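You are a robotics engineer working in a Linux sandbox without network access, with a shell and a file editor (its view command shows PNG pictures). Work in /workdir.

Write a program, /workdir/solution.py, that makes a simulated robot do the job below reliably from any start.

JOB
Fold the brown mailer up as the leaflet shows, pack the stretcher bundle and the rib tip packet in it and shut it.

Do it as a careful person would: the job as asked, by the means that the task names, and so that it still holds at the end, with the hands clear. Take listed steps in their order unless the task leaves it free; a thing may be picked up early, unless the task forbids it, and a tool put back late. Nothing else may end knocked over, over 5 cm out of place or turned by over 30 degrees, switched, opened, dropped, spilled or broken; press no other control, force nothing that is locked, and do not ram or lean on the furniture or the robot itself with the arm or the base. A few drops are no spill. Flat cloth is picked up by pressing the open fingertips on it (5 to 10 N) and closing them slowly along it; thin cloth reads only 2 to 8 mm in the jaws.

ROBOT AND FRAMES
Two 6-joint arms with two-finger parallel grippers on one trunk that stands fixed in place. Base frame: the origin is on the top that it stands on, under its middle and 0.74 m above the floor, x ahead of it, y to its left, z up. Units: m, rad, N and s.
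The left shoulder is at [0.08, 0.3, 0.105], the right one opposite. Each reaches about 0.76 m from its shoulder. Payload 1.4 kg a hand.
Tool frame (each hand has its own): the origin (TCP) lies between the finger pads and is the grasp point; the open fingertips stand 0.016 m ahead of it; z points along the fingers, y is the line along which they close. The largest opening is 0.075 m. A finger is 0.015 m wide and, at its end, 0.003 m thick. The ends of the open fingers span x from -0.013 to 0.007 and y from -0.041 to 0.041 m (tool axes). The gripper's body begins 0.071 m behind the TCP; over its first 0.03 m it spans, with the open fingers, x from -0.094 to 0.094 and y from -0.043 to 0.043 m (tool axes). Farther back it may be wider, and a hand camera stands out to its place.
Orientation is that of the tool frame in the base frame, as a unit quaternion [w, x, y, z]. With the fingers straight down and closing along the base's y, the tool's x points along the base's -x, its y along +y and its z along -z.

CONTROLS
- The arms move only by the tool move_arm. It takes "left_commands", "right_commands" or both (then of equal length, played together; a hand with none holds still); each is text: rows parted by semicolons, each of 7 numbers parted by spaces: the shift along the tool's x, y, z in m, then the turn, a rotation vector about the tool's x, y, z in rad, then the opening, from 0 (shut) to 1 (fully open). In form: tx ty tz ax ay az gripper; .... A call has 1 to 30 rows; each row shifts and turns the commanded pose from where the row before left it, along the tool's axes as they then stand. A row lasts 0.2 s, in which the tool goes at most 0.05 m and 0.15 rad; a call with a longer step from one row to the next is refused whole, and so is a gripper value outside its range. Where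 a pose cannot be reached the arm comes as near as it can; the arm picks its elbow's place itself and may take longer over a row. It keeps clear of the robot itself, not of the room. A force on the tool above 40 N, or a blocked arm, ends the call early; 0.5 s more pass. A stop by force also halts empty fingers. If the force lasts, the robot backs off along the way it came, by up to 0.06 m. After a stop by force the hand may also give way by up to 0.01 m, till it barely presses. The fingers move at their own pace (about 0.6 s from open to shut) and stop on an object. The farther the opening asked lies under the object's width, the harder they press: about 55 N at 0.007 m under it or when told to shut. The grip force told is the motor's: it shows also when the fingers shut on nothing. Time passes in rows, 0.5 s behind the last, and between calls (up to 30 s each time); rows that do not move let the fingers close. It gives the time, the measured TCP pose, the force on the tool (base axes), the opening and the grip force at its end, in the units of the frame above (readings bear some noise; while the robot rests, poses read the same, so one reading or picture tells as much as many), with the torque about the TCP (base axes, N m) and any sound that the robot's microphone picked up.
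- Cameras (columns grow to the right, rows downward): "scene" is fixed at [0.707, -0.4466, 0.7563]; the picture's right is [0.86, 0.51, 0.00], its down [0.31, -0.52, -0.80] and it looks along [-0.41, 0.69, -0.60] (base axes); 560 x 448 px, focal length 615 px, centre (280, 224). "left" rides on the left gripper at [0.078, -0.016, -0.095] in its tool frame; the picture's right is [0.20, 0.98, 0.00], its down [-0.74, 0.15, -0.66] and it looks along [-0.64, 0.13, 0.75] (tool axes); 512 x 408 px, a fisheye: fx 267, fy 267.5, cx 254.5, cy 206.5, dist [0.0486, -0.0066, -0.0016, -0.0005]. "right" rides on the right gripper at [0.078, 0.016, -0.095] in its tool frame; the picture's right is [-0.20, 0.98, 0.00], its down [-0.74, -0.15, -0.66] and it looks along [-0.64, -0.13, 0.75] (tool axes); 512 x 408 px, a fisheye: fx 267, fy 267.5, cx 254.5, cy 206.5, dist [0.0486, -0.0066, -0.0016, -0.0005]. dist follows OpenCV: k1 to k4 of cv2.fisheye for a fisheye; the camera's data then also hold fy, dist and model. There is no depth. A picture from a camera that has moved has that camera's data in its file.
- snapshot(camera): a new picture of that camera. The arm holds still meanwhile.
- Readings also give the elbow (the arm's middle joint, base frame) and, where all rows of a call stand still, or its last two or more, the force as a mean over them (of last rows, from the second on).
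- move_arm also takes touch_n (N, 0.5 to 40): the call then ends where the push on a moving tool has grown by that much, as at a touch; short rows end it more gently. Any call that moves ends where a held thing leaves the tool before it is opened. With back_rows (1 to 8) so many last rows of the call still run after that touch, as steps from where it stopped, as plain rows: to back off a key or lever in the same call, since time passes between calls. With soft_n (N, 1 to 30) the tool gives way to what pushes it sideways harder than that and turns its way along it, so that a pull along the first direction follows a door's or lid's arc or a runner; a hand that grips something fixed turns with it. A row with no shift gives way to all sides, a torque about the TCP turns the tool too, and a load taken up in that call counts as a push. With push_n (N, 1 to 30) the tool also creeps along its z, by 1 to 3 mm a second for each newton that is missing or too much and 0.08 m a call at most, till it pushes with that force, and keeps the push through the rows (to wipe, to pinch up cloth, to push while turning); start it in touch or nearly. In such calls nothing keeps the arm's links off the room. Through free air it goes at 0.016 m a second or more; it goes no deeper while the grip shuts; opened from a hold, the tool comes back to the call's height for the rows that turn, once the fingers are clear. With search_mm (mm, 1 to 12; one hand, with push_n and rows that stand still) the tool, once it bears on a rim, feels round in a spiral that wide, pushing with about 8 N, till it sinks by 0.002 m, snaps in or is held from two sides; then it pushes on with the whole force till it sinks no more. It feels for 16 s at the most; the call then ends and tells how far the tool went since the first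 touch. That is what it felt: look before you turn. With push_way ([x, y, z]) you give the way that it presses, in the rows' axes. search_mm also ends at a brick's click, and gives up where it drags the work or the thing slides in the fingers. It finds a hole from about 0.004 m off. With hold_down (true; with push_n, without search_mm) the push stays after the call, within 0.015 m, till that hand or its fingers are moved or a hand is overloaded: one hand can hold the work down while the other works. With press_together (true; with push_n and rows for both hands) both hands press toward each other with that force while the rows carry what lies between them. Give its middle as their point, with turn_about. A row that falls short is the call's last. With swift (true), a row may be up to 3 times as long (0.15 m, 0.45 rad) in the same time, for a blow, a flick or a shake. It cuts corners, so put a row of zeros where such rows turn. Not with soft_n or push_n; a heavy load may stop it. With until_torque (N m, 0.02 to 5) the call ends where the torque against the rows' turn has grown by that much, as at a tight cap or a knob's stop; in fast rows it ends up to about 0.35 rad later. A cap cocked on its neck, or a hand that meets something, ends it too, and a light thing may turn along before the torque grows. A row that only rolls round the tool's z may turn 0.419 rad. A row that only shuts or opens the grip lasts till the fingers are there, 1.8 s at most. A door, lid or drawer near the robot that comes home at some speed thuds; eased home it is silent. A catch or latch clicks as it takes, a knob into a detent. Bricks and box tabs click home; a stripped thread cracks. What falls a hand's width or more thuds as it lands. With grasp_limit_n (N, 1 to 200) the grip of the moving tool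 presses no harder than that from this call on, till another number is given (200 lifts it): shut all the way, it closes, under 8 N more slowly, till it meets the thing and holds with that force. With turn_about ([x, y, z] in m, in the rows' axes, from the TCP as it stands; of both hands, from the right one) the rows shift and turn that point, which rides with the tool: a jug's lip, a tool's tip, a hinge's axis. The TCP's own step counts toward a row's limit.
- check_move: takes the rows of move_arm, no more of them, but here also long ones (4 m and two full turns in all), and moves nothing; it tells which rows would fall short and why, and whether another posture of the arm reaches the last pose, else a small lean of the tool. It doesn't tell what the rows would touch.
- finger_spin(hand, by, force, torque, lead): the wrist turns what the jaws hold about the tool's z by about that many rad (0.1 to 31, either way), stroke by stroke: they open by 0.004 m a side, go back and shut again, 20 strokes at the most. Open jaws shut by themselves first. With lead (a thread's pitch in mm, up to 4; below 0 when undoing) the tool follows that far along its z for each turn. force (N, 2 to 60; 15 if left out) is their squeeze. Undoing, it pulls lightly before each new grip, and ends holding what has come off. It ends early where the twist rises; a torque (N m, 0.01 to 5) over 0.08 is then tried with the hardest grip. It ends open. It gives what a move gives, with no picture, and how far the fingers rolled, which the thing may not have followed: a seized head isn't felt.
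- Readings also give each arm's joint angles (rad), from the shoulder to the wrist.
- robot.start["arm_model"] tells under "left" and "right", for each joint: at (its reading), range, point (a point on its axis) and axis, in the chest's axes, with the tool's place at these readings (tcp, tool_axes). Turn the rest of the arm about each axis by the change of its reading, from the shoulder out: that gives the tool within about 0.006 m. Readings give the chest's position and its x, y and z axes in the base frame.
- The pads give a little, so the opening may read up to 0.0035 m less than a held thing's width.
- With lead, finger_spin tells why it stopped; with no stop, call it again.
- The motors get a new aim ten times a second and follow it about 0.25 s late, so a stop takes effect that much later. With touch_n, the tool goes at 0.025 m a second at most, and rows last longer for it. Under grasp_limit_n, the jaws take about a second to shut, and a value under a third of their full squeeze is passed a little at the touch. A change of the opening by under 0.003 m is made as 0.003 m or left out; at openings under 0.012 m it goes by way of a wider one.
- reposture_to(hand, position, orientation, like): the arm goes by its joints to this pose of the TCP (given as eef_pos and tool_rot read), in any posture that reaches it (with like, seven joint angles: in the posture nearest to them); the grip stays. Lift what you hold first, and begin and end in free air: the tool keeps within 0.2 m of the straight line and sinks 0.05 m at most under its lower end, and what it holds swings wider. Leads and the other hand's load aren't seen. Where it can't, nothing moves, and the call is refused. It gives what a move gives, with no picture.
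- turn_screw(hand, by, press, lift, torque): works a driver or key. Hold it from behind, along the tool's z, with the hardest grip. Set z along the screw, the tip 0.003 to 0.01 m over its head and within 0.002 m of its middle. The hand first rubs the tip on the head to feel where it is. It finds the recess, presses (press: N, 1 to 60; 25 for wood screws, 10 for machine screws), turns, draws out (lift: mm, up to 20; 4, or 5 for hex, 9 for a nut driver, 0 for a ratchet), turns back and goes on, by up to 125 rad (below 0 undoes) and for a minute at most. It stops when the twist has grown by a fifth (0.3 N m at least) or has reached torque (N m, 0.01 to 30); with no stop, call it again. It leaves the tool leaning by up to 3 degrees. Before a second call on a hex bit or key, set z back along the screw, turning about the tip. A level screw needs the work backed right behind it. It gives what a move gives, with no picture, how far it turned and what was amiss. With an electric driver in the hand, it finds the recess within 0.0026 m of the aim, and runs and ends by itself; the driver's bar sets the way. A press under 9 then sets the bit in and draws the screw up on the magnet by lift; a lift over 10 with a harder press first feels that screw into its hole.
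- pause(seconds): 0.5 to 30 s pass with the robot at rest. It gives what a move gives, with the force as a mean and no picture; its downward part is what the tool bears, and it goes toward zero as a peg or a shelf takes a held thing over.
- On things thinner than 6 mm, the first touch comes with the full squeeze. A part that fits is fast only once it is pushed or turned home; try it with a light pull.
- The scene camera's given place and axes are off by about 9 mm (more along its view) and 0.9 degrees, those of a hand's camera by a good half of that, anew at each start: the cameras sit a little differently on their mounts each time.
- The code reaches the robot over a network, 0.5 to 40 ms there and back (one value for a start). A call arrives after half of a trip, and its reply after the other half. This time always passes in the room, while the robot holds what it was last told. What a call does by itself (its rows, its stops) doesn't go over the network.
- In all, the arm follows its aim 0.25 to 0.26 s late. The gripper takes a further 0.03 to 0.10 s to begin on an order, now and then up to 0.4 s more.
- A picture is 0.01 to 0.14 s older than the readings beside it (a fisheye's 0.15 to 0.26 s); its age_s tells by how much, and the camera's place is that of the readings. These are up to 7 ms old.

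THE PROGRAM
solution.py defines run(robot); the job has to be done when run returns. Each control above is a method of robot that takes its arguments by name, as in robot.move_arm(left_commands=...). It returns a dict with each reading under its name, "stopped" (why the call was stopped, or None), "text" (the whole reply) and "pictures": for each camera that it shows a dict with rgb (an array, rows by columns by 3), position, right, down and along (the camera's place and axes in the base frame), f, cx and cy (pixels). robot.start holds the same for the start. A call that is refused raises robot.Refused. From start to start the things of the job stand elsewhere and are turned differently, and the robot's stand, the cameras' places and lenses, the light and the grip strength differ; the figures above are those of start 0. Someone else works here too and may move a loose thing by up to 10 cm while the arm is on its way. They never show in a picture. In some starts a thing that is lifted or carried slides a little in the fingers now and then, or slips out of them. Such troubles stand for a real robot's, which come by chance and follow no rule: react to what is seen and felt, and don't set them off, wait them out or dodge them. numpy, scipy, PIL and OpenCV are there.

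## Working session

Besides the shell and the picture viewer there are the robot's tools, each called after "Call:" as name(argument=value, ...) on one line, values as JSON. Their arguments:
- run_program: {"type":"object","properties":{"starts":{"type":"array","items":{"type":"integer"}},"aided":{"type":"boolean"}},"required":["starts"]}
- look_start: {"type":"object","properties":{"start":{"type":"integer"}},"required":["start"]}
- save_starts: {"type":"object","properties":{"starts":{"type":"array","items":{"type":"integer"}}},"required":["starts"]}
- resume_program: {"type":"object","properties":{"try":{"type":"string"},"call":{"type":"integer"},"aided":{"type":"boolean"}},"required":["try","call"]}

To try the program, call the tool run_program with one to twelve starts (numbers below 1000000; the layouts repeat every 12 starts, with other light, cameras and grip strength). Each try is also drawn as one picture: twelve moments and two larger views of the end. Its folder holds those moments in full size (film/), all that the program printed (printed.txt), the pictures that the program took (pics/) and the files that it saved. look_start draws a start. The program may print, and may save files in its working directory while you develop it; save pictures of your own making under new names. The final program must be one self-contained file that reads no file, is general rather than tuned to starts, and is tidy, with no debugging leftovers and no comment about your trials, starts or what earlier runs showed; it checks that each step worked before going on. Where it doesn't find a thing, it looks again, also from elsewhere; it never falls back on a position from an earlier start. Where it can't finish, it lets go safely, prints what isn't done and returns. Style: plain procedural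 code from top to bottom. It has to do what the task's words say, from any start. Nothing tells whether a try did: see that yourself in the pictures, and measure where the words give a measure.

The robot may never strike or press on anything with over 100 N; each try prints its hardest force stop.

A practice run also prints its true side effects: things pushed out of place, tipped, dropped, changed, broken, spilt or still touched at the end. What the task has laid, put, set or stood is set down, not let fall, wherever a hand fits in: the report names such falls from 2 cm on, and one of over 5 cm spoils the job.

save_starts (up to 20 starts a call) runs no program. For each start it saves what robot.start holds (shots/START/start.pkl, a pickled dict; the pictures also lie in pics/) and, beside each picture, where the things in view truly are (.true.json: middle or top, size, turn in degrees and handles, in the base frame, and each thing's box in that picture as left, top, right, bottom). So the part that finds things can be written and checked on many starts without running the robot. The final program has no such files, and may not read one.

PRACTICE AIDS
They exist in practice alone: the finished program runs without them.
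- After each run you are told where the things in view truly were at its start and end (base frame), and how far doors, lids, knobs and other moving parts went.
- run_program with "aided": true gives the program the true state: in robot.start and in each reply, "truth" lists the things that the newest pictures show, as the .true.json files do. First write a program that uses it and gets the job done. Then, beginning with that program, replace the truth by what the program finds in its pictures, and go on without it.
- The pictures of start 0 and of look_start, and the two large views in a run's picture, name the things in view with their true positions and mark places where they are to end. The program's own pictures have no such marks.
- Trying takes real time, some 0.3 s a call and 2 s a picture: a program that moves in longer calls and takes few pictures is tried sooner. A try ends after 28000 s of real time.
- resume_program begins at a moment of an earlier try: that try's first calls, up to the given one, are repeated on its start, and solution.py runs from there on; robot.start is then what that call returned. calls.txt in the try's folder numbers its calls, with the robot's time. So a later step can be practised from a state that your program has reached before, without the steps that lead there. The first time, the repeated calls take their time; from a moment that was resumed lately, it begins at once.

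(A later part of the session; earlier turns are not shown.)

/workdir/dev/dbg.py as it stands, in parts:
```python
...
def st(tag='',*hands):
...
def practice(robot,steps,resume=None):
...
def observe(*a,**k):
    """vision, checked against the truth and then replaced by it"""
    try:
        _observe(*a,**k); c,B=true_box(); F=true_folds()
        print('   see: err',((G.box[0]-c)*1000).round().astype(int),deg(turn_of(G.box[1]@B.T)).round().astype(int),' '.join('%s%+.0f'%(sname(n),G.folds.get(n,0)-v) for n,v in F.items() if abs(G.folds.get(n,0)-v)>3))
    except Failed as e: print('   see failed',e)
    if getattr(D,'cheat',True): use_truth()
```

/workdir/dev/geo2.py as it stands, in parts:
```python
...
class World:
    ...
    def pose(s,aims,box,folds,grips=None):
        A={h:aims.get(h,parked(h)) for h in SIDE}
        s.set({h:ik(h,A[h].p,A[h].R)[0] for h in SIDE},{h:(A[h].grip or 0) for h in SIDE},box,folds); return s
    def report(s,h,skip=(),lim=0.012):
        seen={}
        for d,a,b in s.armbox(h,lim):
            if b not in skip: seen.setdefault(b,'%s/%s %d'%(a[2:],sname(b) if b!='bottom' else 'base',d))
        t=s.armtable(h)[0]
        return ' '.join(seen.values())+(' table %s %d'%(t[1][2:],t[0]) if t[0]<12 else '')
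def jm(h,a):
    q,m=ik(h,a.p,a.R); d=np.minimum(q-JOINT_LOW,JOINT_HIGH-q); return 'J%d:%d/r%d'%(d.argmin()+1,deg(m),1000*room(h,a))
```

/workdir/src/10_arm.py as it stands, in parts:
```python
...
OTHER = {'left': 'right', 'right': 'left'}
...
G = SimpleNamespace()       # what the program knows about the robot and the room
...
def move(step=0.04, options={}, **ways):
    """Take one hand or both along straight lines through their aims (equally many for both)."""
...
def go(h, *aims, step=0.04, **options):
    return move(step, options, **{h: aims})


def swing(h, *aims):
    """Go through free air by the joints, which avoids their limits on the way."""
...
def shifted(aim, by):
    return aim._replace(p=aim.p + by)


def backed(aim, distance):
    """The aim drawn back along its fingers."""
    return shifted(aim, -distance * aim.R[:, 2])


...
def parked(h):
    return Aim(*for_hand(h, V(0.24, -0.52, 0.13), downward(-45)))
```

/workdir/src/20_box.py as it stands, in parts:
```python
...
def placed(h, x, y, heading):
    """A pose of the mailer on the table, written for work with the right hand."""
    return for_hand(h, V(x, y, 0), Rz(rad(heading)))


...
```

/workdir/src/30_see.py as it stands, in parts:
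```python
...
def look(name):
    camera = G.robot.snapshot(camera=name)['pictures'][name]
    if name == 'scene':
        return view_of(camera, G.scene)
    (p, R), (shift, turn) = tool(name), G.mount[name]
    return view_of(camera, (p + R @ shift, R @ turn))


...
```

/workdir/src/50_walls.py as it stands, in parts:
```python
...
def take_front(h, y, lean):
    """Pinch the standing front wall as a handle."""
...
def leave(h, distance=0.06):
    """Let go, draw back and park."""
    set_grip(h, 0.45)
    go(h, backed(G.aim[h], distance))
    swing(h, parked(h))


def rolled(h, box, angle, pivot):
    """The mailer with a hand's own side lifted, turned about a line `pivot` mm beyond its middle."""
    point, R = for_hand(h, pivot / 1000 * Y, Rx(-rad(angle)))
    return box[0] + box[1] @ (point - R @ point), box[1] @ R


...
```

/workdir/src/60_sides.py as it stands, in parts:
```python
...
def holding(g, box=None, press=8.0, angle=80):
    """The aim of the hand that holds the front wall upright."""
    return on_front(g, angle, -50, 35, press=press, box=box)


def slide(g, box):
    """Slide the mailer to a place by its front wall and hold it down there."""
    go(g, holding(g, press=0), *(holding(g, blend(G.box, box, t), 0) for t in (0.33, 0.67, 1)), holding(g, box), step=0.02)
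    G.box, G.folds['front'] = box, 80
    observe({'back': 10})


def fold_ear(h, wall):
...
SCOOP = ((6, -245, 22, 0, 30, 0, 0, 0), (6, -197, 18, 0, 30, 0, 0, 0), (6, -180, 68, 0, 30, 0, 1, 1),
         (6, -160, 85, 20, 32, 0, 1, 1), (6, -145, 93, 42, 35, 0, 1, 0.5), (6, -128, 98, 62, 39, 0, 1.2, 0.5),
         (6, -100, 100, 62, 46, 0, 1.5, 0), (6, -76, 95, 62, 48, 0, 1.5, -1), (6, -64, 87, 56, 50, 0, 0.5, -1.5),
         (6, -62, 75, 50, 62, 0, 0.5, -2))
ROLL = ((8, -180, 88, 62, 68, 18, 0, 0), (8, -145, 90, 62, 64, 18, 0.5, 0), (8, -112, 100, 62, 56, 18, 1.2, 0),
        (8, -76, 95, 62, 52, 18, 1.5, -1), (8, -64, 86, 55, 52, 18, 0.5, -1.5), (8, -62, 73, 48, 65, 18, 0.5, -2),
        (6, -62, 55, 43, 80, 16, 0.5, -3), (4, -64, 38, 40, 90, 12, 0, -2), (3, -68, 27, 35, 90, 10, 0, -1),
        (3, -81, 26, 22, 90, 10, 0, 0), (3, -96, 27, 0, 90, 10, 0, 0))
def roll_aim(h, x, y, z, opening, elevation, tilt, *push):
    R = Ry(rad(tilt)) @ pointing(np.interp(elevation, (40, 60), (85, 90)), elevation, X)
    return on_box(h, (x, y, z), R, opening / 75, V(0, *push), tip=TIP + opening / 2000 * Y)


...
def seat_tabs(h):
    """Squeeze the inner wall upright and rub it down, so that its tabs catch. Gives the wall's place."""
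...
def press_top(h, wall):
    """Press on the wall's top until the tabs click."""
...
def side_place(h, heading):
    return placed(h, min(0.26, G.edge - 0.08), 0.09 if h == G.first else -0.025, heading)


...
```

```bash
cd /workdir && cat src/30_see.py src/40_start.py; cat dev/N.py
```

```text
# ---------------------------------------------------------------- seeing

def project(view, points):
    """Pixel places of points in the base frame."""
    cam = view.camera
    x, y, z = np.moveaxis((points - view.p) @ view.R, -1, 0)
    if 'dist' not in cam:
        z = np.maximum(z, 1e-3)
        return np.stack([cam['cx'] + cam['f'] * x / z, cam['cy'] + cam['f'] * y / z], -1)
    r = np.hypot(x, y) + 1e-12
    angle = np.arctan2(r, z)
    bent = angle * np.polyval([*cam['dist'][::-1], 1], np.minimum(angle, 1.45) ** 2) + 10 * (angle > 1.45)
    return np.stack([cam['cx'] + cam['f'] * bent * x / r, cam['cy'] + cam['fy'] * bent * y / r], -1)


def sample(image, pixels):
    pixels = pixels.astype(np.float32)
    return cv2.remap(image, pixels[..., 0], pixels[..., 1], cv2.INTER_LINEAR, borderValue=0)


def view_of(camera, pose=None):
    """A picture with its camera's place; without a pose, the one that the robot tells."""
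    p, R = pose or (np.array(camera['position']), np.column_stack([camera['right'], camera['down'], camera['along']]))
    return SimpleNamespace(camera=camera, p=p, R=R, rgb=cv2.GaussianBlur(camera['rgb'].astype(np.float32), (0, 0), 0.7))


def look(name):
    camera = G.robot.snapshot(camera=name)['pictures'][name]
    if name == 'scene':
        return view_of(camera, G.scene)
    (p, R), (shift, turn) = tool(name), G.mount[name]
    return view_of(camera, (p + R @ shift, R @ turn))


def redness(rgb):
    """Above zero for card, below for the green table."""
    return (rgb[..., 0] - rgb[..., 1]) / (rgb.sum(-1) + 30)


def from_above(view, height=0.0, cell=0.0025):
    """The picture redrawn as a map of a level plane, and each of its cells' places."""
    x, y = np.meshgrid(np.arange(-0.2, 0.65, cell), np.arange(-0.8, 0.85, cell), indexing='ij')
    points = np.stack([x, y, np.full_like(x, height)], -1)
    return sample(view.rgb, project(view, points)), points


FINGER_RIM = np.array([(7, 15, -33), (7, 6.6, -14), (7, 3.7, 1), (7, 2.4, 9), (6, 1.9, 14.5), (5, 1.2, 15.9),
                       (4, 0.3, 15.6), (-4, 0, 15.3), (-9.5, 0, 11), (-13, 0, 6.8), (-21, 0, -3), (-30, 0, -15.5)]) / 1000


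def find_mount(h, camera):
    """Where a hand's camera sits in its tool frame, from the outline of the open fingers."""
    view = view_of(camera)
    p, R = read_pose(h)
    p0, R0 = view.p, view.R = R.T @ (view.p - p), R.T @ view.R
    light = view.rgb.max(2) + 15
    points, ahead, sides = [], [], []
    for s in (-1, 1):
        rim = FINGER_RIM * [1, s, 1] + [0, s * width(h) / 2, 0]
        for a, b in zip(rim[:-1], rim[1:]):
            n = int(np.clip(np.linalg.norm(b - a) / 0.003, 2, 5))
            points += [a + (b - a) * (i + 0.5) / n for i in range(n)]
            ahead += [1e-4 * unit(b - a)] * n
            sides += [[s]] * n
    points = np.array(points)
    out = unit(project(view, points + ahead) - project(view, points))[:, ::-1] * [-1, 1] * sides
    grid = np.arange(-0.012, 0.0121, 0.001)
    shifts = np.stack(np.meshgrid(grid, grid, 1.5 * grid[::3]), -1).reshape(-1, 3) @ R0.T
    pixels = project(view, points - shifts[:, None])
    contrast = np.log((sample(light, pixels + 2 * out) + 1) / (sample(light, pixels - 2 * out) + 1))
    change = np.r_[shifts[np.clip(contrast, -0.1, 0.35).mean(1).argmax()], ZERO]

    def seen(change):
        view.p, view.R = p0 + change[:3], turned(change[3:]) @ R0
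        return project(view, points)

    for span in (4, 3, 2, 2):
        pixels, steps = seen(change), np.arange(-span - 1, span + 1.01, 0.25)
        profile = sample(light, pixels[:, None] + steps[:, None] * out[:, None])
        rise = profile[:, 8:] - profile[:, :-8]
        edge, clear = pixels + steps[4:-4][rise.argmax(1), None] * out, rise.max(1) > 8
        change = least_squares(lambda c: np.r_[softened(((seen(c) - edge) * out).sum(1)[clear], 0.7),
                                               c[:3] / 0.005, c[3:] / 0.003], change, x_scale=0.001).x
    seen(change)
    return view.p, view.R


def softened(errors, scale):
    """Errors whose squares grow only slowly beyond `scale`."""
    return np.sign(errors) * scale * np.sqrt(np.log1p((errors / scale) ** 2))


def find_table_edge(view):
    rgb, points = from_above(view)
    green = (redness(rgb) < -0.04) & (rgb[..., 1] > rgb[..., 2])
    rows = np.nonzero(green.sum(1) > 15)[0]
    if not len(rows):
        raise Failed('the table is not in view')
    return points[rows.max(), 0, 0]


def search_blank(view, headings=range(0, 360, 3), near=None):
    """The flat blank's pose, to a few mm, and how well it fits (1 at best)."""
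    cell = 0.005
    rgb, points = from_above(view, cell=cell)
    red = redness(rgb)
    score = cv2.copyMakeBorder((red > 0.03).astype(np.float32) - (red < -0.03), 64, 64, 64, 64, cv2.BORDER_CONSTANT)
    best = (-2, None)
    for heading in headings:
        shape = np.zeros((129, 129), np.uint8)
        for panel in PANELS.values():
            corners = (panel.outline @ Rz(rad(heading))[:2, :2].T / cell + 64)[:, ::-1]
            cv2.fillPoly(shape, [np.round(corners * 16).astype(np.int32)], 1, shift=4)
        pattern = 2.0 * shape - cv2.dilate(shape, np.ones((11, 11), np.uint8))
        fits = cv2.matchTemplate(score, pattern.astype(np.float32), cv2.TM_CCORR) / np.abs(pattern).sum()
        if near is not None:
            fits[np.linalg.norm(points - near, axis=-1) > 0.08] = -1
        if fits.max() > best[0]:
            best = fits.max(), (points[np.unravel_index(fits.argmax(), fits.shape)], Rz(rad(heading)))
    return best[1], best[0]


def rim_in_room(poses, index):
    p, R = (np.array(column)[RIM_PANEL[index]] for column in zip(*poses.values()))
    return np.einsum('nij,nj->ni', R, RIM_POINT[index]) + p, np.einsum('nij,nj->ni', R, RIM_OUT[index]), R[:, :, 2]


def trace_outline(view, poses, span):
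    """Where the mailer's outline against the table shows, within `span` pixels of where it is expected.

    Gives the rim points' numbers, their steps to the card's corner, the pixels found and the ways outward."""
    points, out, normal = rim_in_room(poses, slice(None))
    away = unit(np.cross(np.cross(normal, out), points - view.p))
    away *= np.sign((away * out).sum(1))[:, None]
    corner = np.sign((away * normal).sum(1))[:, None] * normal * CARD / 2
    points = points + corner
    free = np.ones(len(points), bool)
    for gap in (0.001, 0.005):
        free &= first_hit(poses, view.p, unit(points + gap * away - view.p))[0] < 0
    index = np.nonzero(free)[0]
    points, away = points[index], away[index]
    pixels = project(view, points)
    along = unit(project(view, points + 0.001 * np.cross(away, unit(points - view.p))) - pixels)
    across = along[:, ::-1] * [-1, 1]
    across *= np.sign(((project(view, points + 0.001 * away) - pixels) * across).sum(1))[:, None]
    steps = np.arange(-span - 3, span + 3.01, 0.5)
    profile = sample(view.rgb, pixels[:, None] + steps[:, None] * across[:, None])
    red, light = redness(profile), np.log(profile[..., 0] + 10)
    drop = (light[:, 4:-8] - light[:, 8:-4]) * ((red[:, :-12] > 0.03) & (red[:, 12:] < -0.03))
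    peak = drop.argmax(1)
    good = (drop.max(1) > 0.15) & (peak > 0) & (peak < drop.shape[1] - 1)
    a, b, c = (drop[good, peak[good] + k] for k in (-1, 0, 1))
    offset = steps[6:-6][peak[good]] + 0.5 * np.clip(0.5 * (a - c) / (a - 2 * b + c - 1e-9), -0.5, 0.5)
    return index[good], corner[index[good]], pixels[good] + offset[:, None] * across[good], across[good]


def hangs_on(name, hinge):
    return name is not None and (name == hinge or hangs_on(PANELS[name].parent, hinge))


ON_TABLE = V(0.03, 0.03, 0.001, 0.004, 0.004, 0.2)      # how far a pose may be off: m and rad
ANYWHERE = V(0.02, 0.02, 0.02, 0.08, 0.08, 0.08)


def fit_mailer(views, box, folds, doubt=ON_TABLE, loose={}, spans=(16, 10, 6, 4, 3)):
    """Refine the mailer's pose, and the folds named in `loose` (with their doubt in degrees), on its outline."""
    prior = np.diag(9 / np.r_[doubt, rad(list(loose.values()))] ** 2)
    swings = np.array([[hangs_on(name, hinge) for hinge in loose] for name in PANELS], float)
    change = np.zeros(len(prior))

    def state():
        return ((box[0] + change[:3], turned(change[3:6]) @ box[1]),
                {**folds, **{name: folds.get(name, 0) + deg(a) for name, a in zip(loose, change[6:])}})

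    for span in spans:
        traces = [trace_outline(view, panel_poses(*state()), span) for view in views]
        for _ in range(3):
            poses, slopes, errors = panel_poses(*state()), [], []
            for view, (index, corner, edge, across) in zip(views, traces):
                points = rim_in_room(poses, index)[0] + corner
                pixels = project(view, points)
                slope = np.column_stack([((project(view, points + 1e-5 * e) - pixels) * across).sum(1) / 1e-5
                                         for e in np.eye(3)])
                columns = [slope, np.cross(points - poses['bottom'][0], slope)]
                for k, name in enumerate(loose):
                    p, R = poses[name]
                    motion = np.cross(R @ PANELS[name].axis, points - p - R @ PANELS[name].point)
                    columns.append(((slope * motion).sum(1) * swings[RIM_PANEL[index], k])[:, None])
                slopes.append(np.hstack(columns))
                errors.append(((pixels - edge) * across).sum(1))
            slopes, errors = np.vstack(slopes), np.concatenate(errors)
            weighed = slopes.T / (1 + (errors / max(0.7, span / 4)) ** 2)
            change -= np.linalg.solve(weighed @ slopes + prior, weighed @ errors + prior @ change)
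    box, folds = state()
    return SimpleNamespace(box=box, folds=folds, support=int((np.abs(errors) < 1.2).sum()), traced=len(errors),
                           spread=np.linalg.inv(weighed @ slopes + prior))


def observe(loose={}, doubt=ON_TABLE, cameras=('scene',)):
    """Bring the mailer's pose and folds up to date."""
    found = fit_mailer([look(name) for name in cameras], G.box, G.folds, doubt, loose)
    if found.support < 50:
        raise Failed('the mailer is not where it should be')
    G.box, G.folds = found.box, found.folds


def find_blank(view, doubt=ON_TABLE):
    box, quality = search_blank(view)
    found = fit_mailer([view], box, {}, doubt, spans=(8, 6, 4, 3, 2))
    if quality < 0.35 or found.support < 60:
        raise Failed('the flat mailer is not in view')
    return found.box


# ---------------------------------------------------------------- getting ready

def heading_of(R):
    return deg(np.arctan2(R[1, 0], R[0, 0]))


def gap_between(a, b):
    """How far apart two poses of the mailer are: m and degrees."""
    return np.linalg.norm(a[0] - b[0]), deg(np.linalg.norm(turn_of(a[1].T @ b[1])))


def wake(robot):
    G.robot, G.reply, G.scene, G.folds, G.heard = robot, robot.start, None, {}, ''
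    G.offset = {h: np.zeros(6) for h in SIDE}
    G.grip = {h: 1.0 for h in SIDE}
    G.command = {h: read_pose(h) for h in SIDE}
    G.aim = {h: Aim(*read_pose(h)) for h in SIDE}
    G.mount = {h: find_mount(h, robot.start['pictures'][h]) for h in SIDE}
    for h in SIDE:
        anchor(h, parked(h))


def in_sight(h, aim, points):
    """Which points a hand's camera would show from an aim, clear of its own gripper."""
    shift, turn = G.mount[h]
    view = SimpleNamespace(camera=G.robot.start['pictures'][h], p=aim.p + aim.R @ shift, R=aim.R @ turn)
    u, v = project(view, points).T
    return (np.abs(u - 256) < 235) & (v > 15) & (v < 300) & ((v < 200) | (np.abs(u - 256) < 70) | (np.abs(u - 256) > 160))


def survey_aims(h, box, count=6):
    """Poses from which a hand's camera sees much of the blank's outline, in postures as unlike as can be."""
    points, out, _ = rim_in_room(panel_poses(box, {}), slice(None))
    beside = points + 0.005 * out
    outline = points[(first_hit(panel_poses(box, {}), box[0] + Z, unit(beside - box[0] - Z))[0] < 0)
                     & (beside[:, 0] < G.edge - 0.02)]
    random, found = np.random.default_rng(0), []
    for _ in range(2500):
        p = V(random.uniform(0.19, 0.38), box[0][1] + random.uniform(-0.2, 0.2), random.uniform(0.08, 0.14))
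        aim = Aim(p, downward(random.uniform(0, 360), random.uniform(0, 35), random.uniform(0, 360)))
        q = ik(h, aim.p, aim.R)[0]
        joints, axes, _, _ = links(h, q)
        if joints[4, 0] > 0.17 and abs(q[0]) < 1.15 and room(h, aim) > 0.035:
            effect = np.hstack([np.cross(axes, p - joints) / 0.0015, axes / 0.007])
            found.append((in_sight(h, aim, outline).sum(), aim, effect @ effect.T))
    found = sorted(found, key=lambda f: -f[0])[:max(count, len(found) // 4)]
    known, aims = np.eye(6), []
    while found and len(aims) < count:
        _, aim, gain = found.pop(int(np.argmax([np.linalg.slogdet(known + f[2])[1] - sum(
            1 / (0.1 + np.linalg.norm(turn_of(f[1].R.T @ a.R))) for a in aims) for f in found])))
        known = known + gain
        aims.append(aim)
    return aims


def sighting(h, found):
    """A hand's joint readings, the mailer's pose in its tool frame, and the weights for that pose's errors."""
    (p, R), (c, B) = tool(h), found.box
    lever = np.eye(6)
    lever[:3, 3:] = np.cross(np.eye(3), c - p).T
    spread = 16 * found.spread[:6, :6] + lever @ np.diag([0.0015] * 3 + [0.008] * 3) ** 2 @ lever.T
    return h, read_joints(h), R.T @ (c - p), R.T @ B, np.linalg.inv(np.linalg.cholesky(spread))


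def survey(box):
    """Look at the blank with both hands."""
    sightings = []
    for h in SIDE:
        for aim in survey_aims(h, box):
            swing(h, aim)
            G.reply = G.robot.pause(seconds=0.5)
            view = look(h)
            guess = search_blank(view, heading_of(box[1]) + np.arange(-9, 10, 3), box[0])[0]
            found = fit_mailer([view], guess, {}, ANYWHERE, spans=(30, 24, 16, 10, 6, 4, 3, 3))
            if found.support > max(60, 0.7 * found.traced):
                sightings.append(sighting(h, found))
        swing(h, parked(h))
    return sightings


def agree(sightings, box, doubt=0.02):
    """The blank's pose and the joints' offsets with which all sightings agree best."""
    def unpacked(x):
        return (box[0] + V(x[0], x[1], 0), Rz(x[2]) @ box[1]), {'left': x[3:9], 'right': x[9:15]}

    def errors(x):
        (c, B), offset = unpacked(x)
        found = [x[:3] / doubt, x[3:] / 0.03]
        for h, q, point, axes, weights in sightings:
            p, R = fk(h, q + offset[h])
            found.append(softened(weights @ np.r_[p + R @ point - c, turn_of(R @ axes @ B.T)], 3))
        return np.concatenate(found)

    return unpacked(least_squares(errors, np.zeros(15), x_scale=0.01).x)


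def calibrate():
    """Find the joints' offsets, the blank's pose and the scene camera's."""
    for _ in range(4):
        G.scene = None
        view = look('scene')
        before, G.edge = find_blank(view, ANYWHERE), find_table_edge(view)
        level = before[0] * [1, 1, 0], Rz(rad(heading_of(before[1])))
        sightings = survey(level)
        view = look('scene')
        after = find_blank(view, ANYWHERE)
        shift, turn = gap_between(before, after)
        if shift < 0.004 and turn < 1 and all(sum(s[0] == h for s in sightings) >= 3 for h in SIDE):
            break
    else:
        raise Failed('the hands could not see the blank lying still')
    G.box, G.offset = agree(sightings, level)
    G.aim = {h: Aim(*fk(h, ik(h, *G.command[h])[0] + G.offset[h])) for h in SIDE}
    turn = G.box[1] @ after[1].T
    G.scene = view.p, view.R = G.box[0] + turn @ (view.p - after[0]), turn @ view.R
    G.edge = find_table_edge(view)
    G.first = 'right' if G.box[0][1] > 0 else 'left'


import glob,json,pickle
for _f in sorted(glob.glob('/workdir/src/[1-8]*.py'))+['/workdir/dev/dbg.py']: exec(compile(open(_f).read(),_f,'exec'))
def load(run): return pickle.load(open('/workdir/runs/%s/log.pkl'%run,'rb'))
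def restore(s):
    G.__dict__.update(s['state']); G.aim={h:Aim(*a) for h,a in G.aim.items()}; D.truth=s['truth']; n=s['name']
    if n=='scene': return view_of(s['camera'],G.scene)
    (p,R),(sh,t)=tool(n),G.mount[n]; return view_of(s['camera'],(p+R@sh,R@t))
def overlay(view,box,folds,scale=1,col=(255,0,255),im=None):
    if im is None: im=cv2.resize(view.camera['rgb'],None,fx=scale,fy=scale,interpolation=cv2.INTER_CUBIC)
    for k,(p,R) in panel_poses(box,folds).items():
        o=PANELS[k].outline; pts=np.vstack([np.linspace(a,b,12) for a,b in zip(o,np.roll(o,-1,0))])
        uv=(project(view,np.column_stack([pts,np.full(len(pts),CARD/2)])@R.T+p)+0.5)*scale-0.5
        for a,b in zip(uv[:-1],uv[1:]):
            if max(np.abs(a).max(),np.abs(b).max())<700*scale: cv2.line(im,tuple((a*16).astype(int)),tuple((b*16).astype(int)),col,1,cv2.LINE_AA,4)
    return im
def sheet(ims,cols,path='/workdir/pics/m.png',size=None):
    H,W=size or ims[0].shape[:2]; ims=[cv2.resize(i,(W,H),interpolation=cv2.INTER_AREA) for i in ims]
    ims=ims+[ims[0]*0+255]*(-len(ims)%cols); cv2.imwrite(path,np.vstack([np.hstack(ims[i:i+cols]) for i in range(0,len(ims),cols)])[...,::-1])
```

```bash
cd /workdir && cat dev/geo2.py dev/w3.py; ls runs | tail -5; ls runs/045_start5
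```

```text
from N import *
import mujoco
from scipy.spatial import ConvexHull
Rot=Rotation
def frames(h,q):
    s=SIDE[h]; P,A,p,R=links(h,q); R1=Rz(-s*q[0]); R2=R1@Ry(q[1]); R3=R2@Ry(q[2]); R4=R3@Ry(q[3])
    return [(P[1],R2),(P[2],R3),(P[3],R4),(P[4],R4),(p,R)]
def box_pts(x,y,z): return np.array([(a,b,c) for a in x for b in y for c in z],float)
def cyl_pts(ax,c,r,l0,l1,n=10):
    a=np.arange(n)*2*np.pi/n; e=np.eye(3); u,v=e[(ax+1)%3],e[(ax+2)%3]
    return np.vstack([np.array(c)+l*e[ax]+r*(np.cos(a)[:,None]*u+np.sin(a)[:,None]*v) for l in (l0,l1)])
def finger_parts(sg,w):
    def slab(prof):
        th=lambda z:np.interp(z,[-0.071,-0.058,-0.014,0.016],[0.023,0.023,0.0066,0.002])
        return np.array([(x,sg*(w/2+t),z) for x,z in prof for t in (0,th(z))])
    return [slab([(0.007,0.0155),(-0.004,0.0155),(-0.013,0.007),(-0.029,-0.014),(0.007,-0.014)]),
            slab([(0.007,-0.014),(-0.029,-0.014),(-0.06,-0.04),(-0.06,-0.071),(0.007,-0.071),(0.007,-0.058)]),
            slab([(-0.06,-0.04),(-0.094,-0.052),(-0.094,-0.071),(-0.06,-0.071)])]
def arm_parts(h,q,g):
    s=SIDE[h]; F=frames(h,q); out=[('base',cyl_pts(2,(0.06,0.3*s,0),0.036,0,0.07))]
    def add(n,i,P): out.append((n,P@F[i][1].T+F[i][0]))
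    add('sh',0,cyl_pts(1,(0,0,0),0.036,-0.035,0.035))
    add('upper',0,box_pts((-0.028,0.028),(-0.028,0.028),(0.02,0.25)))
    add('elbow',1,cyl_pts(1,(0,0,0),0.036,-0.035,0.035))
    add('elbow',1,np.vstack([box_pts((-0.03,0.03),(-0.03,0.03),(0,)),box_pts((-0.085,-0.035),(-0.03,0.03),(0.03,0.07))]))
    add('fore',1,box_pts((-0.085,-0.035),(-0.025,0.025),(0.05,0.22)))
    add('j4',2,cyl_pts(1,(0,0,0),0.031,-0.034,0.034))
    add('l4',2,np.vstack([box_pts((-0.028,0.028),(-0.034,0.034),(0,)),box_pts((-0.05,0.0),(-0.03,0.03),(0.04,))]))
    add('j5',2,cyl_pts(0,(0,0,WRIST),0.031,-0.098,-0.035))
    add('j6',4,cyl_pts(2,(-0.044,0,0),0.031,-0.2,-0.095))
    add('plate',4,box_pts((-0.094,0.009),(-0.043,0.043),(-0.1,-0.071)))
    add('cam',4,box_pts((0.072,0.097),(-0.016*s-0.011,-0.016*s+0.011),(-0.117,-0.093)))
    add('stick',4,np.vstack([box_pts((0.075,),(-0.016*s-0.005,-0.016*s+0.005),(-0.11,-0.1)),box_pts((-0.015,),(-0.005,0.005),(-0.118,-0.108))]))
    for sg in (1,-1):
        for i,P in enumerate(finger_parts(sg,g*0.075)): add('f%d%s'%(i,'+' if sg>0 else '-'),4,P)
    return out
Q0=V(0,0.4,1.3,1.4,np.pi/2,0)
def panel_pts(k):
    poly=PANELS[k].outline; return np.vstack([np.column_stack([poly,np.full(len(poly),z)]) for z in (0,CARD)])
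class World:
    def __init__(s):
        s.parts=[(h[0].upper()+'.'+n,P) for h in SIDE for n,P in arm_parts(h,Q0,0)]+[(k,panel_pts(k)) for k in PANELS]
        s.parts+=[('trunk',cyl_pts(2,(0,0,0),0.048,0,0.075)),('pole',cyl_pts(2,(0,0,0),0.022,0.07,0.8))]
        x='<mujoco><asset>'+''.join('<mesh name="m%d" vertex="%s"/>'%(i,' '.join(map(str,(P-P.mean(0)).ravel()))) for i,(n,P) in enumerate(s.parts))+'</asset><worldbody>'
        x+=''.join('<body mocap="true"><geom type="mesh" mesh="m%d"/></body>'%i for i in range(len(s.parts)))+'</worldbody></mujoco>'
        s.m=mujoco.MjModel.from_xml_string(x); s.d=mujoco.MjData(s.m); s.names=[n for n,_ in s.parts]
        s.na=len(arm_parts('left',Q0,0)); s.cur=[P for _,P in s.parts]; s.rad=np.array([np.linalg.norm(P-P.mean(0),axis=1).max() for P in s.cur])
        s.pinv=[np.linalg.pinv(P-P.mean(0)) for P in s.cur]; s.edge=0.33
    def set(s,q,g,box,ang):
        F=panel_poses(box,ang)
        s.cur=[P for h in SIDE for _,P in arm_parts(h,q[h],g[h])]+[panel_pts(k)@F[k][1].T+F[k][0] for k in PANELS]+[P for _,P in s.parts[-2:]]
        s.cen=np.array([P.mean(0) for P in s.cur]); Rs=np.array([(pi@(P-m)).T for pi,P,m in zip(s.pinv,s.cur,s.cen)])
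        s.d.mocap_pos[:]=s.cen; s.d.mocap_quat[:]=Rot.from_matrix(Rs).as_quat()[:,[3,0,1,2]]; mujoco.mj_kinematics(s.m,s.d)
    def pairs(s,A,B,lim):
        out=[]; A=np.array(A);B=np.array(B)
        near=np.linalg.norm(s.cen[A][:,None]-s.cen[B][None],axis=2)-s.rad[A][:,None]-s.rad[B][None]<lim
        for i,j in zip(*np.nonzero(near)):
            d=mujoco.mj_geomDistance(s.m,s.d,int(A[i]),int(B[j]),lim,None)
            if d<lim: out.append((round(d*1000),s.names[A[i]],s.names[B[j]]))
        return sorted(out)
    def arm(s,h): o=0 if h=='left' else s.na; return list(range(o,o+s.na))
    def armarm(s,lim=0.06): return s.pairs(s.arm('left'),s.arm('right'),lim)
    def armself(s,h,lim=0.04): a=s.arm(h); return s.pairs(a[6:],a[:3]+[len(s.names)-2,len(s.names)-1],lim)+s.pairs(a[9:],a[3:5],lim)
    def armbox(s,h,lim=0.01): return s.pairs(s.arm(h)[1:],range(2*s.na,2*s.na+len(PANELS)),lim)
    def armtable(s,h):
        return sorted((round(P[P[:,0]<s.edge,2].min()*1000),s.names[i]) for i in s.arm(h)[1:] for P in [s.cur[i]] if (P[:,0]<s.edge).any())
    def draw(s,az,el,c=(0.25,0,0.08),size=420,span=0.6,label=''):
        f=V(np.cos(rad(az))*np.cos(rad(el)),np.sin(rad(az))*np.cos(rad(el)),-np.sin(rad(el))); r=unit(np.cross(f,V(0,0,1))); d=np.cross(f,r); M=np.column_stack([r,d,f])
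        im=np.full((size,size,3),255,np.uint8); Z=np.full((size,size),1e9); k=size/span
        tb=box_pts((-0.2,s.edge),(-0.45,0.75),(-0.02,-0.0005))
        for n,P in list(zip(s.names,s.cur))+[('table',tb)]:
            col=V(*((90,110,200) if n[:2]=='L.' else (200,100,100) if n[:2]=='R.' else (120,170,120) if n=='table' else (130,130,130) if n in('trunk','pole') else (215,170,100)))
            X=(P-c)@M*k+[size/2,size/2,0]; H=ConvexHull(X)
            for t,e in zip(H.simplices,H.equations):
                if e[2]>=-1e-3: continue
                T=X[t]; x0,y0=np.clip(np.floor(T[:,:2].min(0)).astype(int),0,size); x1,y1=np.clip(np.ceil(T[:,:2].max(0)).astype(int)+1,0,size)
                if x1<=x0 or y1<=y0: continue
                m=np.zeros((y1-y0,x1-x0),np.uint8); cv2.fillConvexPoly(m,((T[:,:2]-[x0,y0])*16).astype(np.int32),1,8,4)
                yy,xx=np.mgrid[y0:y1,x0:x1]; z=np.clip(-(e[0]*xx+e[1]*yy+e[3])/e[2],T[:,2].min(),T[:,2].max()); w=(m>0)&(z<Z[y0:y1,x0:x1])
                Z[y0:y1,x0:x1][w]=z[w]; im[y0:y1,x0:x1][w]=np.clip(col*(0.65+0.45*np.dot(e[:3],unit(V(-0.4,-0.5,-0.75)))),0,255)
        im[np.abs(cv2.Laplacian(np.minimum(Z,1e4),-1))>4]//=2
        cv2.putText(im,label,(4,14),0,0.45,(0,0,0),1); return im
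    def pose(s,aims,box,folds,grips=None):
        A={h:aims.get(h,parked(h)) for h in SIDE}
        s.set({h:ik(h,A[h].p,A[h].R)[0] for h in SIDE},{h:(A[h].grip or 0) for h in SIDE},box,folds); return s
    def report(s,h,skip=(),lim=0.012):
        seen={}
        for d,a,b in s.armbox(h,lim):
            if b not in skip: seen.setdefault(b,'%s/%s %d'%(a[2:],sname(b) if b!='bottom' else 'base',d))
        t=s.armtable(h)[0]
        return ' '.join(seen.values())+(' table %s %d'%(t[1][2:],t[0]) if t[0]<12 else '')
def jm(h,a):
    q,m=ik(h,a.p,a.R); d=np.minimum(q-JOINT_LOW,JOINT_HIGH-q); return 'J%d:%d/r%d'%(d.argmin()+1,deg(m),1000*room(h,a))
from geo2 import *
W=World()
h='left'; g='right'; G.first='right'; G.edge=0.295; W.edge=0.3
F={'front':83,'back':83,'right front ear':90,'right back ear':90,'right outer':90,'right top':83,'right inner':97}
G.folds=F
for x in (0.215,0.26):
 for y in (-0.025,0.03,0.09):
  out=[]
  for th in (0,8):
    G.box=placed(h,x,y,th); way=ear_way(h,'front'); out.append('fe%d r%d/a%d'%(th,1000*min(room(h,a) for a in way+[backed(way[0],0.08)]),1000*min(apart(a,holding(g)) for a in way)))
  for th in (20,28):
    G.box=placed(h,x,y,th); way=ear_way(h,'back'); out.append('be%d r%d/a%d'%(th,1000*min(room(h,a) for a in way+[backed(way[0],0.08)]),1000*min(apart(a,holding(g)) for a in way)))
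  for th in (-5,4,12):
    G.box=placed(h,x,y,th); way=[roll_aim(h,*p) for p in SCOOP[:7]]; w2=[roll_aim(h,*p) for p in ROLL[3:]]
    out.append('th%d sc r%d ro r%d/a%d hold r%d'%(th,1000*min(room(h,a) for a in way),1000*min(room(h,a) for a in w2),1000*min(apart(a,holding(g)) for a in w2),1000*room(g,holding(g))))
  print(x,y,' | '.join(out))
G.box=placed(h,0.215,0.06,4)
for p in SCOOP[3:]+ROLL:
    a=roll_aim(h,*p); W.pose({h:a,g:holding(g)},G.box,{**F,'left front ear':85,'left back ear':85}); print(p[:6],jm(h,a),W.report(h,skip=('left outer','left top','left inner','left front ear','left back ear')))
G.box=placed(h,0.215,0.06,28)
for a in ear_way(h,'back'):
    W.pose({h:a,g:holding(g)},G.box,F); print('be',jm(h,a),W.report(h,skip=('left back ear',)))
041_start5
042_start5
043_start5
044_start5
045_start5
calls.txt
film
film.png
log.pkl
pics
printed.txt
s193.pkl
solution.py
```

```bash
cd /workdir/dev && python3 w3.py 2>&1 | head -7; cat /workdir/runs/045_start5/printed.txt | tail -20
```

```text
0.215 -0.025 fe0 r43/a31 | fe8 r11/a31 | be20 r4/a71 | be28 r33/a71 | th-5 sc r-70 ro r23/a11 hold r166 | th4 sc r-27 ro r36/a20 hold r136 | th12 sc r7 ro r54/a28 hold r112
0.215 0.03 fe0 r81/a31 | fe8 r63/a31 | be20 r19/a71 | be28 r54/a71 | th-5 sc r-76 ro r68/a3 hold r140 | th4 sc r-21 ro r76/a12 hold r110 | th12 sc r18 ro r70/a21 hold r84
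0.215 0.09 fe0 r118/a31 | fe8 r112/a31 | be20 r-15/a71 | be28 r39/a71 | th-5 sc r-48 ro r81/a-2 hold r124 | th4 sc r-13 ro r64/a6 hold r95 | th12 sc r30 ro r48/a14 hold r68
0.26 -0.025 fe0 r34/a31 | fe8 r2/a31 | be20 r46/a71 | be28 r51/a71 | th-5 sc r-26 ro r55/a16 hold r181 | th4 sc r17 ro r72/a25 hold r175 | th12 sc r38 ro r55/a33 hold r149
0.26 0.03 fe0 r86/a31 | fe8 r48/a31 | be20 r61/a71 | be28 r80/a71 | th-5 sc r-31 ro r78/a8 hold r166 | th4 sc r22 ro r63/a17 hold r152 | th12 sc r62 ro r48/a26 hold r126
0.26 0.09 fe0 r131/a31 | fe8 r93/a31 | be20 r14/a71 | be28 r65/a71 | th-5 sc r-14 ro r61/a2 hold r140 | th4 sc r28 ro r41/a11 hold r139 | th12 sc r74 ro r22/a19 hold r113
(6, -160, 85, 20, 32, 0) J5:31/r11 
181 squeezed box 259,27,0 th -28 |fw=81 bw=85 Lfe=-6? Lbe=-2 Rfe=90 Rbe=90 Row=90 Rwt=29? Riw=112 | r tip [  7 -96  38] err [-1 -1  8] 1deg w8.8
183 rubbed box 260,27,0 th -27 |fw=82 bw=85 Lfe=-6? Lbe=-2 Rfe=90 Rbe=90 Row=90 Rwt=29? Riw=103 | r tip [  7 -99  23] err [ 1 -4 -7] 1deg w9.1
185 eased box 260,27,0 th -27 |fw=82 bw=85 Lfe=-6? Rfe=90 Rbe=90 Row=90 Rwt=29? Riw=105 | r tip [  7 -96  25] err [ 2 -1 -4] 1deg w10.5
186 opened box 261,27,0 th -27 |fw=82 bw=85 Lfe=-6? Rfe=90 Rbe=90 Row=90 Rwt=29? Riw=105 | r tip [  7 -97  25] err [ 2 -1 -5] 1deg w22.4
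189 touch box 261,27,0 th -27 |fw=82 bw=85? l=-2? Lfe=-6 Rfe=90 Rbe=90 Row=90 Rwt=29? Riw=105 | r tip [  9 -97  66] err [0 2 3] 1deg w0.0
190 press box 261,27,0 th -27 |fw=82 bw=85? l=-2? Lfe=-6 Rfe=90 Rbe=89 Row=90 Rwt=29? Riw=100 | r tip [ 10 -97  64] err [ 0  2 -2] 1deg w0.0
  ! 191 heard click, click
191 press box 261,27,0 th -27 |fw=83 bw=85? l=-2? Lfe=-6 Rfe=90 Rbe=89 Row=90 Rwt=29? Riw=98 | r tip [ 10 -98  62] err [ 1  1 -4] 1deg w0.0
True
193 == close done box 261,27,2 th -27 |fw=83? bw=85? Lfe=-6 Rfe=90 Rbe=90 Row=90 Rwt=83 Riw=97
```

View /workdir/runs/045_start5/film.png

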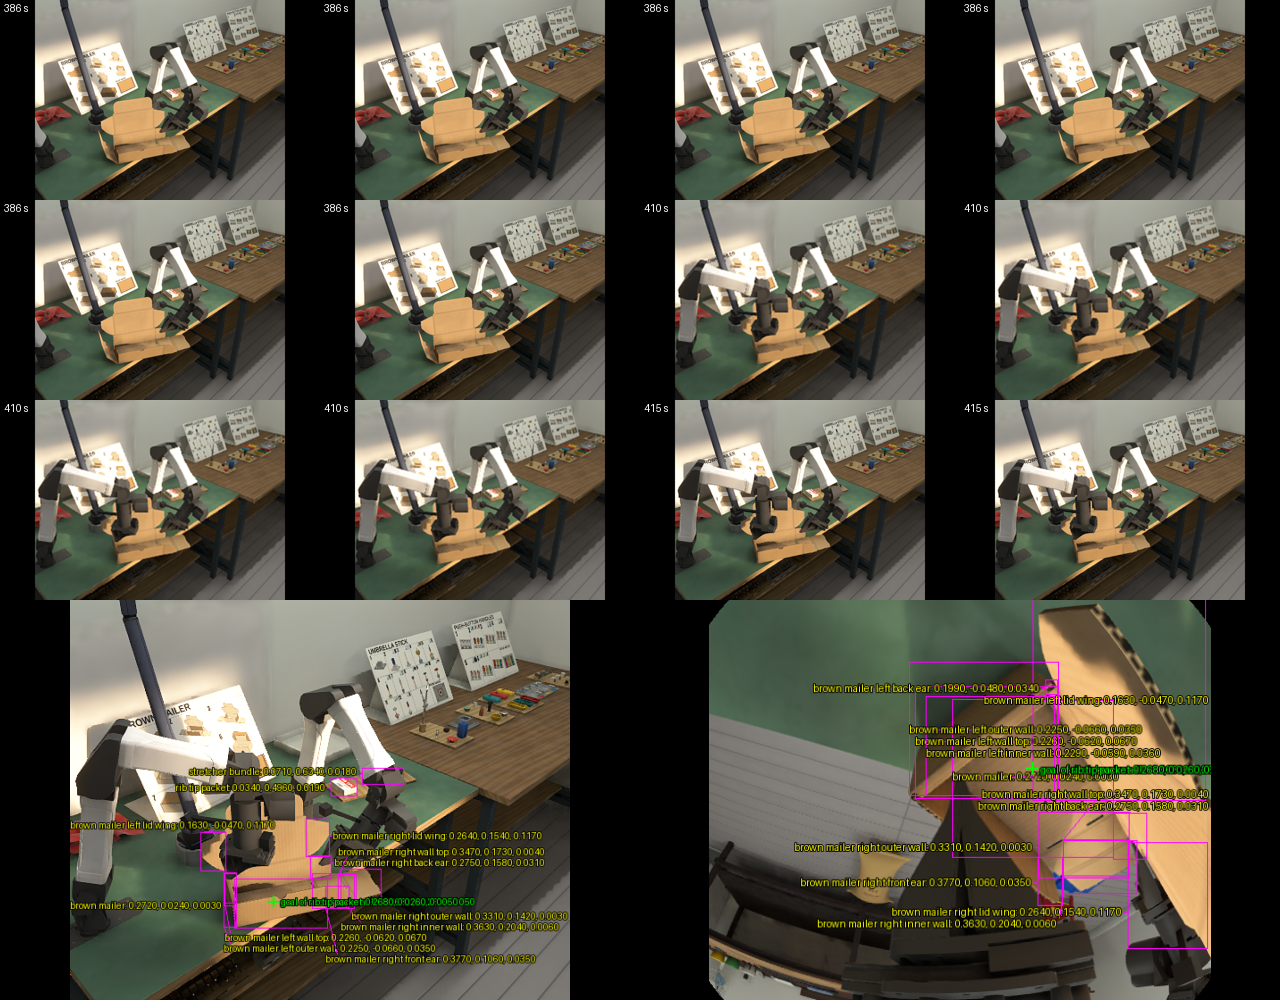

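```bash
cd /workdir && cat > dev/w4.py <<'E'
from geo2 import *
W=World()
h='left'; g='right'; G.first='right'; G.edge=0.295; W.edge=0.3
F={'front':83,'back':83,'right front ear':90,'right back ear':90,'right outer':90,'right top':83,'right inner':97}
G.folds=F
for b in (placed('left',0.255,-0.035,27),placed(h,0.215,-0.025,0),placed(h,0.215,-0.025,28),placed(h,0.215,-0.025,12)):
    G.box=b
    for a in (holding(g,angle=83)._replace(grip=0.5),backed(holding(g,angle=83),0.07),holding(g,angle=88)):
        W.pose({g:a},G.box,F); print(jm(g,a),W.report(g,skip=('front',)))
E
cd dev && python3 w4.py
cd /workdir && cat > dev/x1.py <<'E'
def ears2():
    h, g = OTHER[G.first], G.first
    swing(g, parked(g))
    leave(h)
    observe({'back': 15, 'front': 10})
    take_front(g, -50, 35)
    slide(g, side_place(h, 0))
    fold_ear(h, 'front')
    swing(h, parked(h))
    slide(g, side_place(h, 28))
    fold_ear(h, 'back')
    swing(h, parked(h))
def side2():
    h, g = OTHER[G.first], G.first
    slide(g, side_place(h, 12))
    way = [roll_aim(h, *point) for point in SCOOP[:7]]
    roll = [roll_aim(h, *point) for point in ROLL]
    swing(h, shifted(way[0], 0.05 * Z))
    go(g, holding(g, press=0), holding(g, rolled(h, G.box, 17, 101), 0.5), step=0.015)
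    st('rolled', g)
    go(h, *way[:2], step=0.015)
    go(g, holding(g), step=0.015)
    st('level', h, g)
    go(h, *way[2:6], step=0.015)
    st('up', h)
    move(0.012, **{h: roll[2:4], g: [holding(g, angle=84), holding(g, angle=88)]})
    st('over', h)
    go(h, *roll[4:], step=0.01)
    st('rolled in', h)
    look('scene')
def lock2():
    h, g = OTHER[G.first], G.first
    print(press_top(h, seat_tabs(h)))
    look('left')
def run(robot): practice(robot,[ears2,side2,lock2],'045_start5/s193')
E
dev/mk dev/x1.py
```

```text
J3:48/r107 
J4:51/r74 
J3:47/r105 
J4:54/r146 
J4:37/r132 
J3:53/r136 
J3:40/r70 
J3:45/r34 
J3:39/r68 
J3:49/r109 
J4:44/r85 
J3:46/r104 
```

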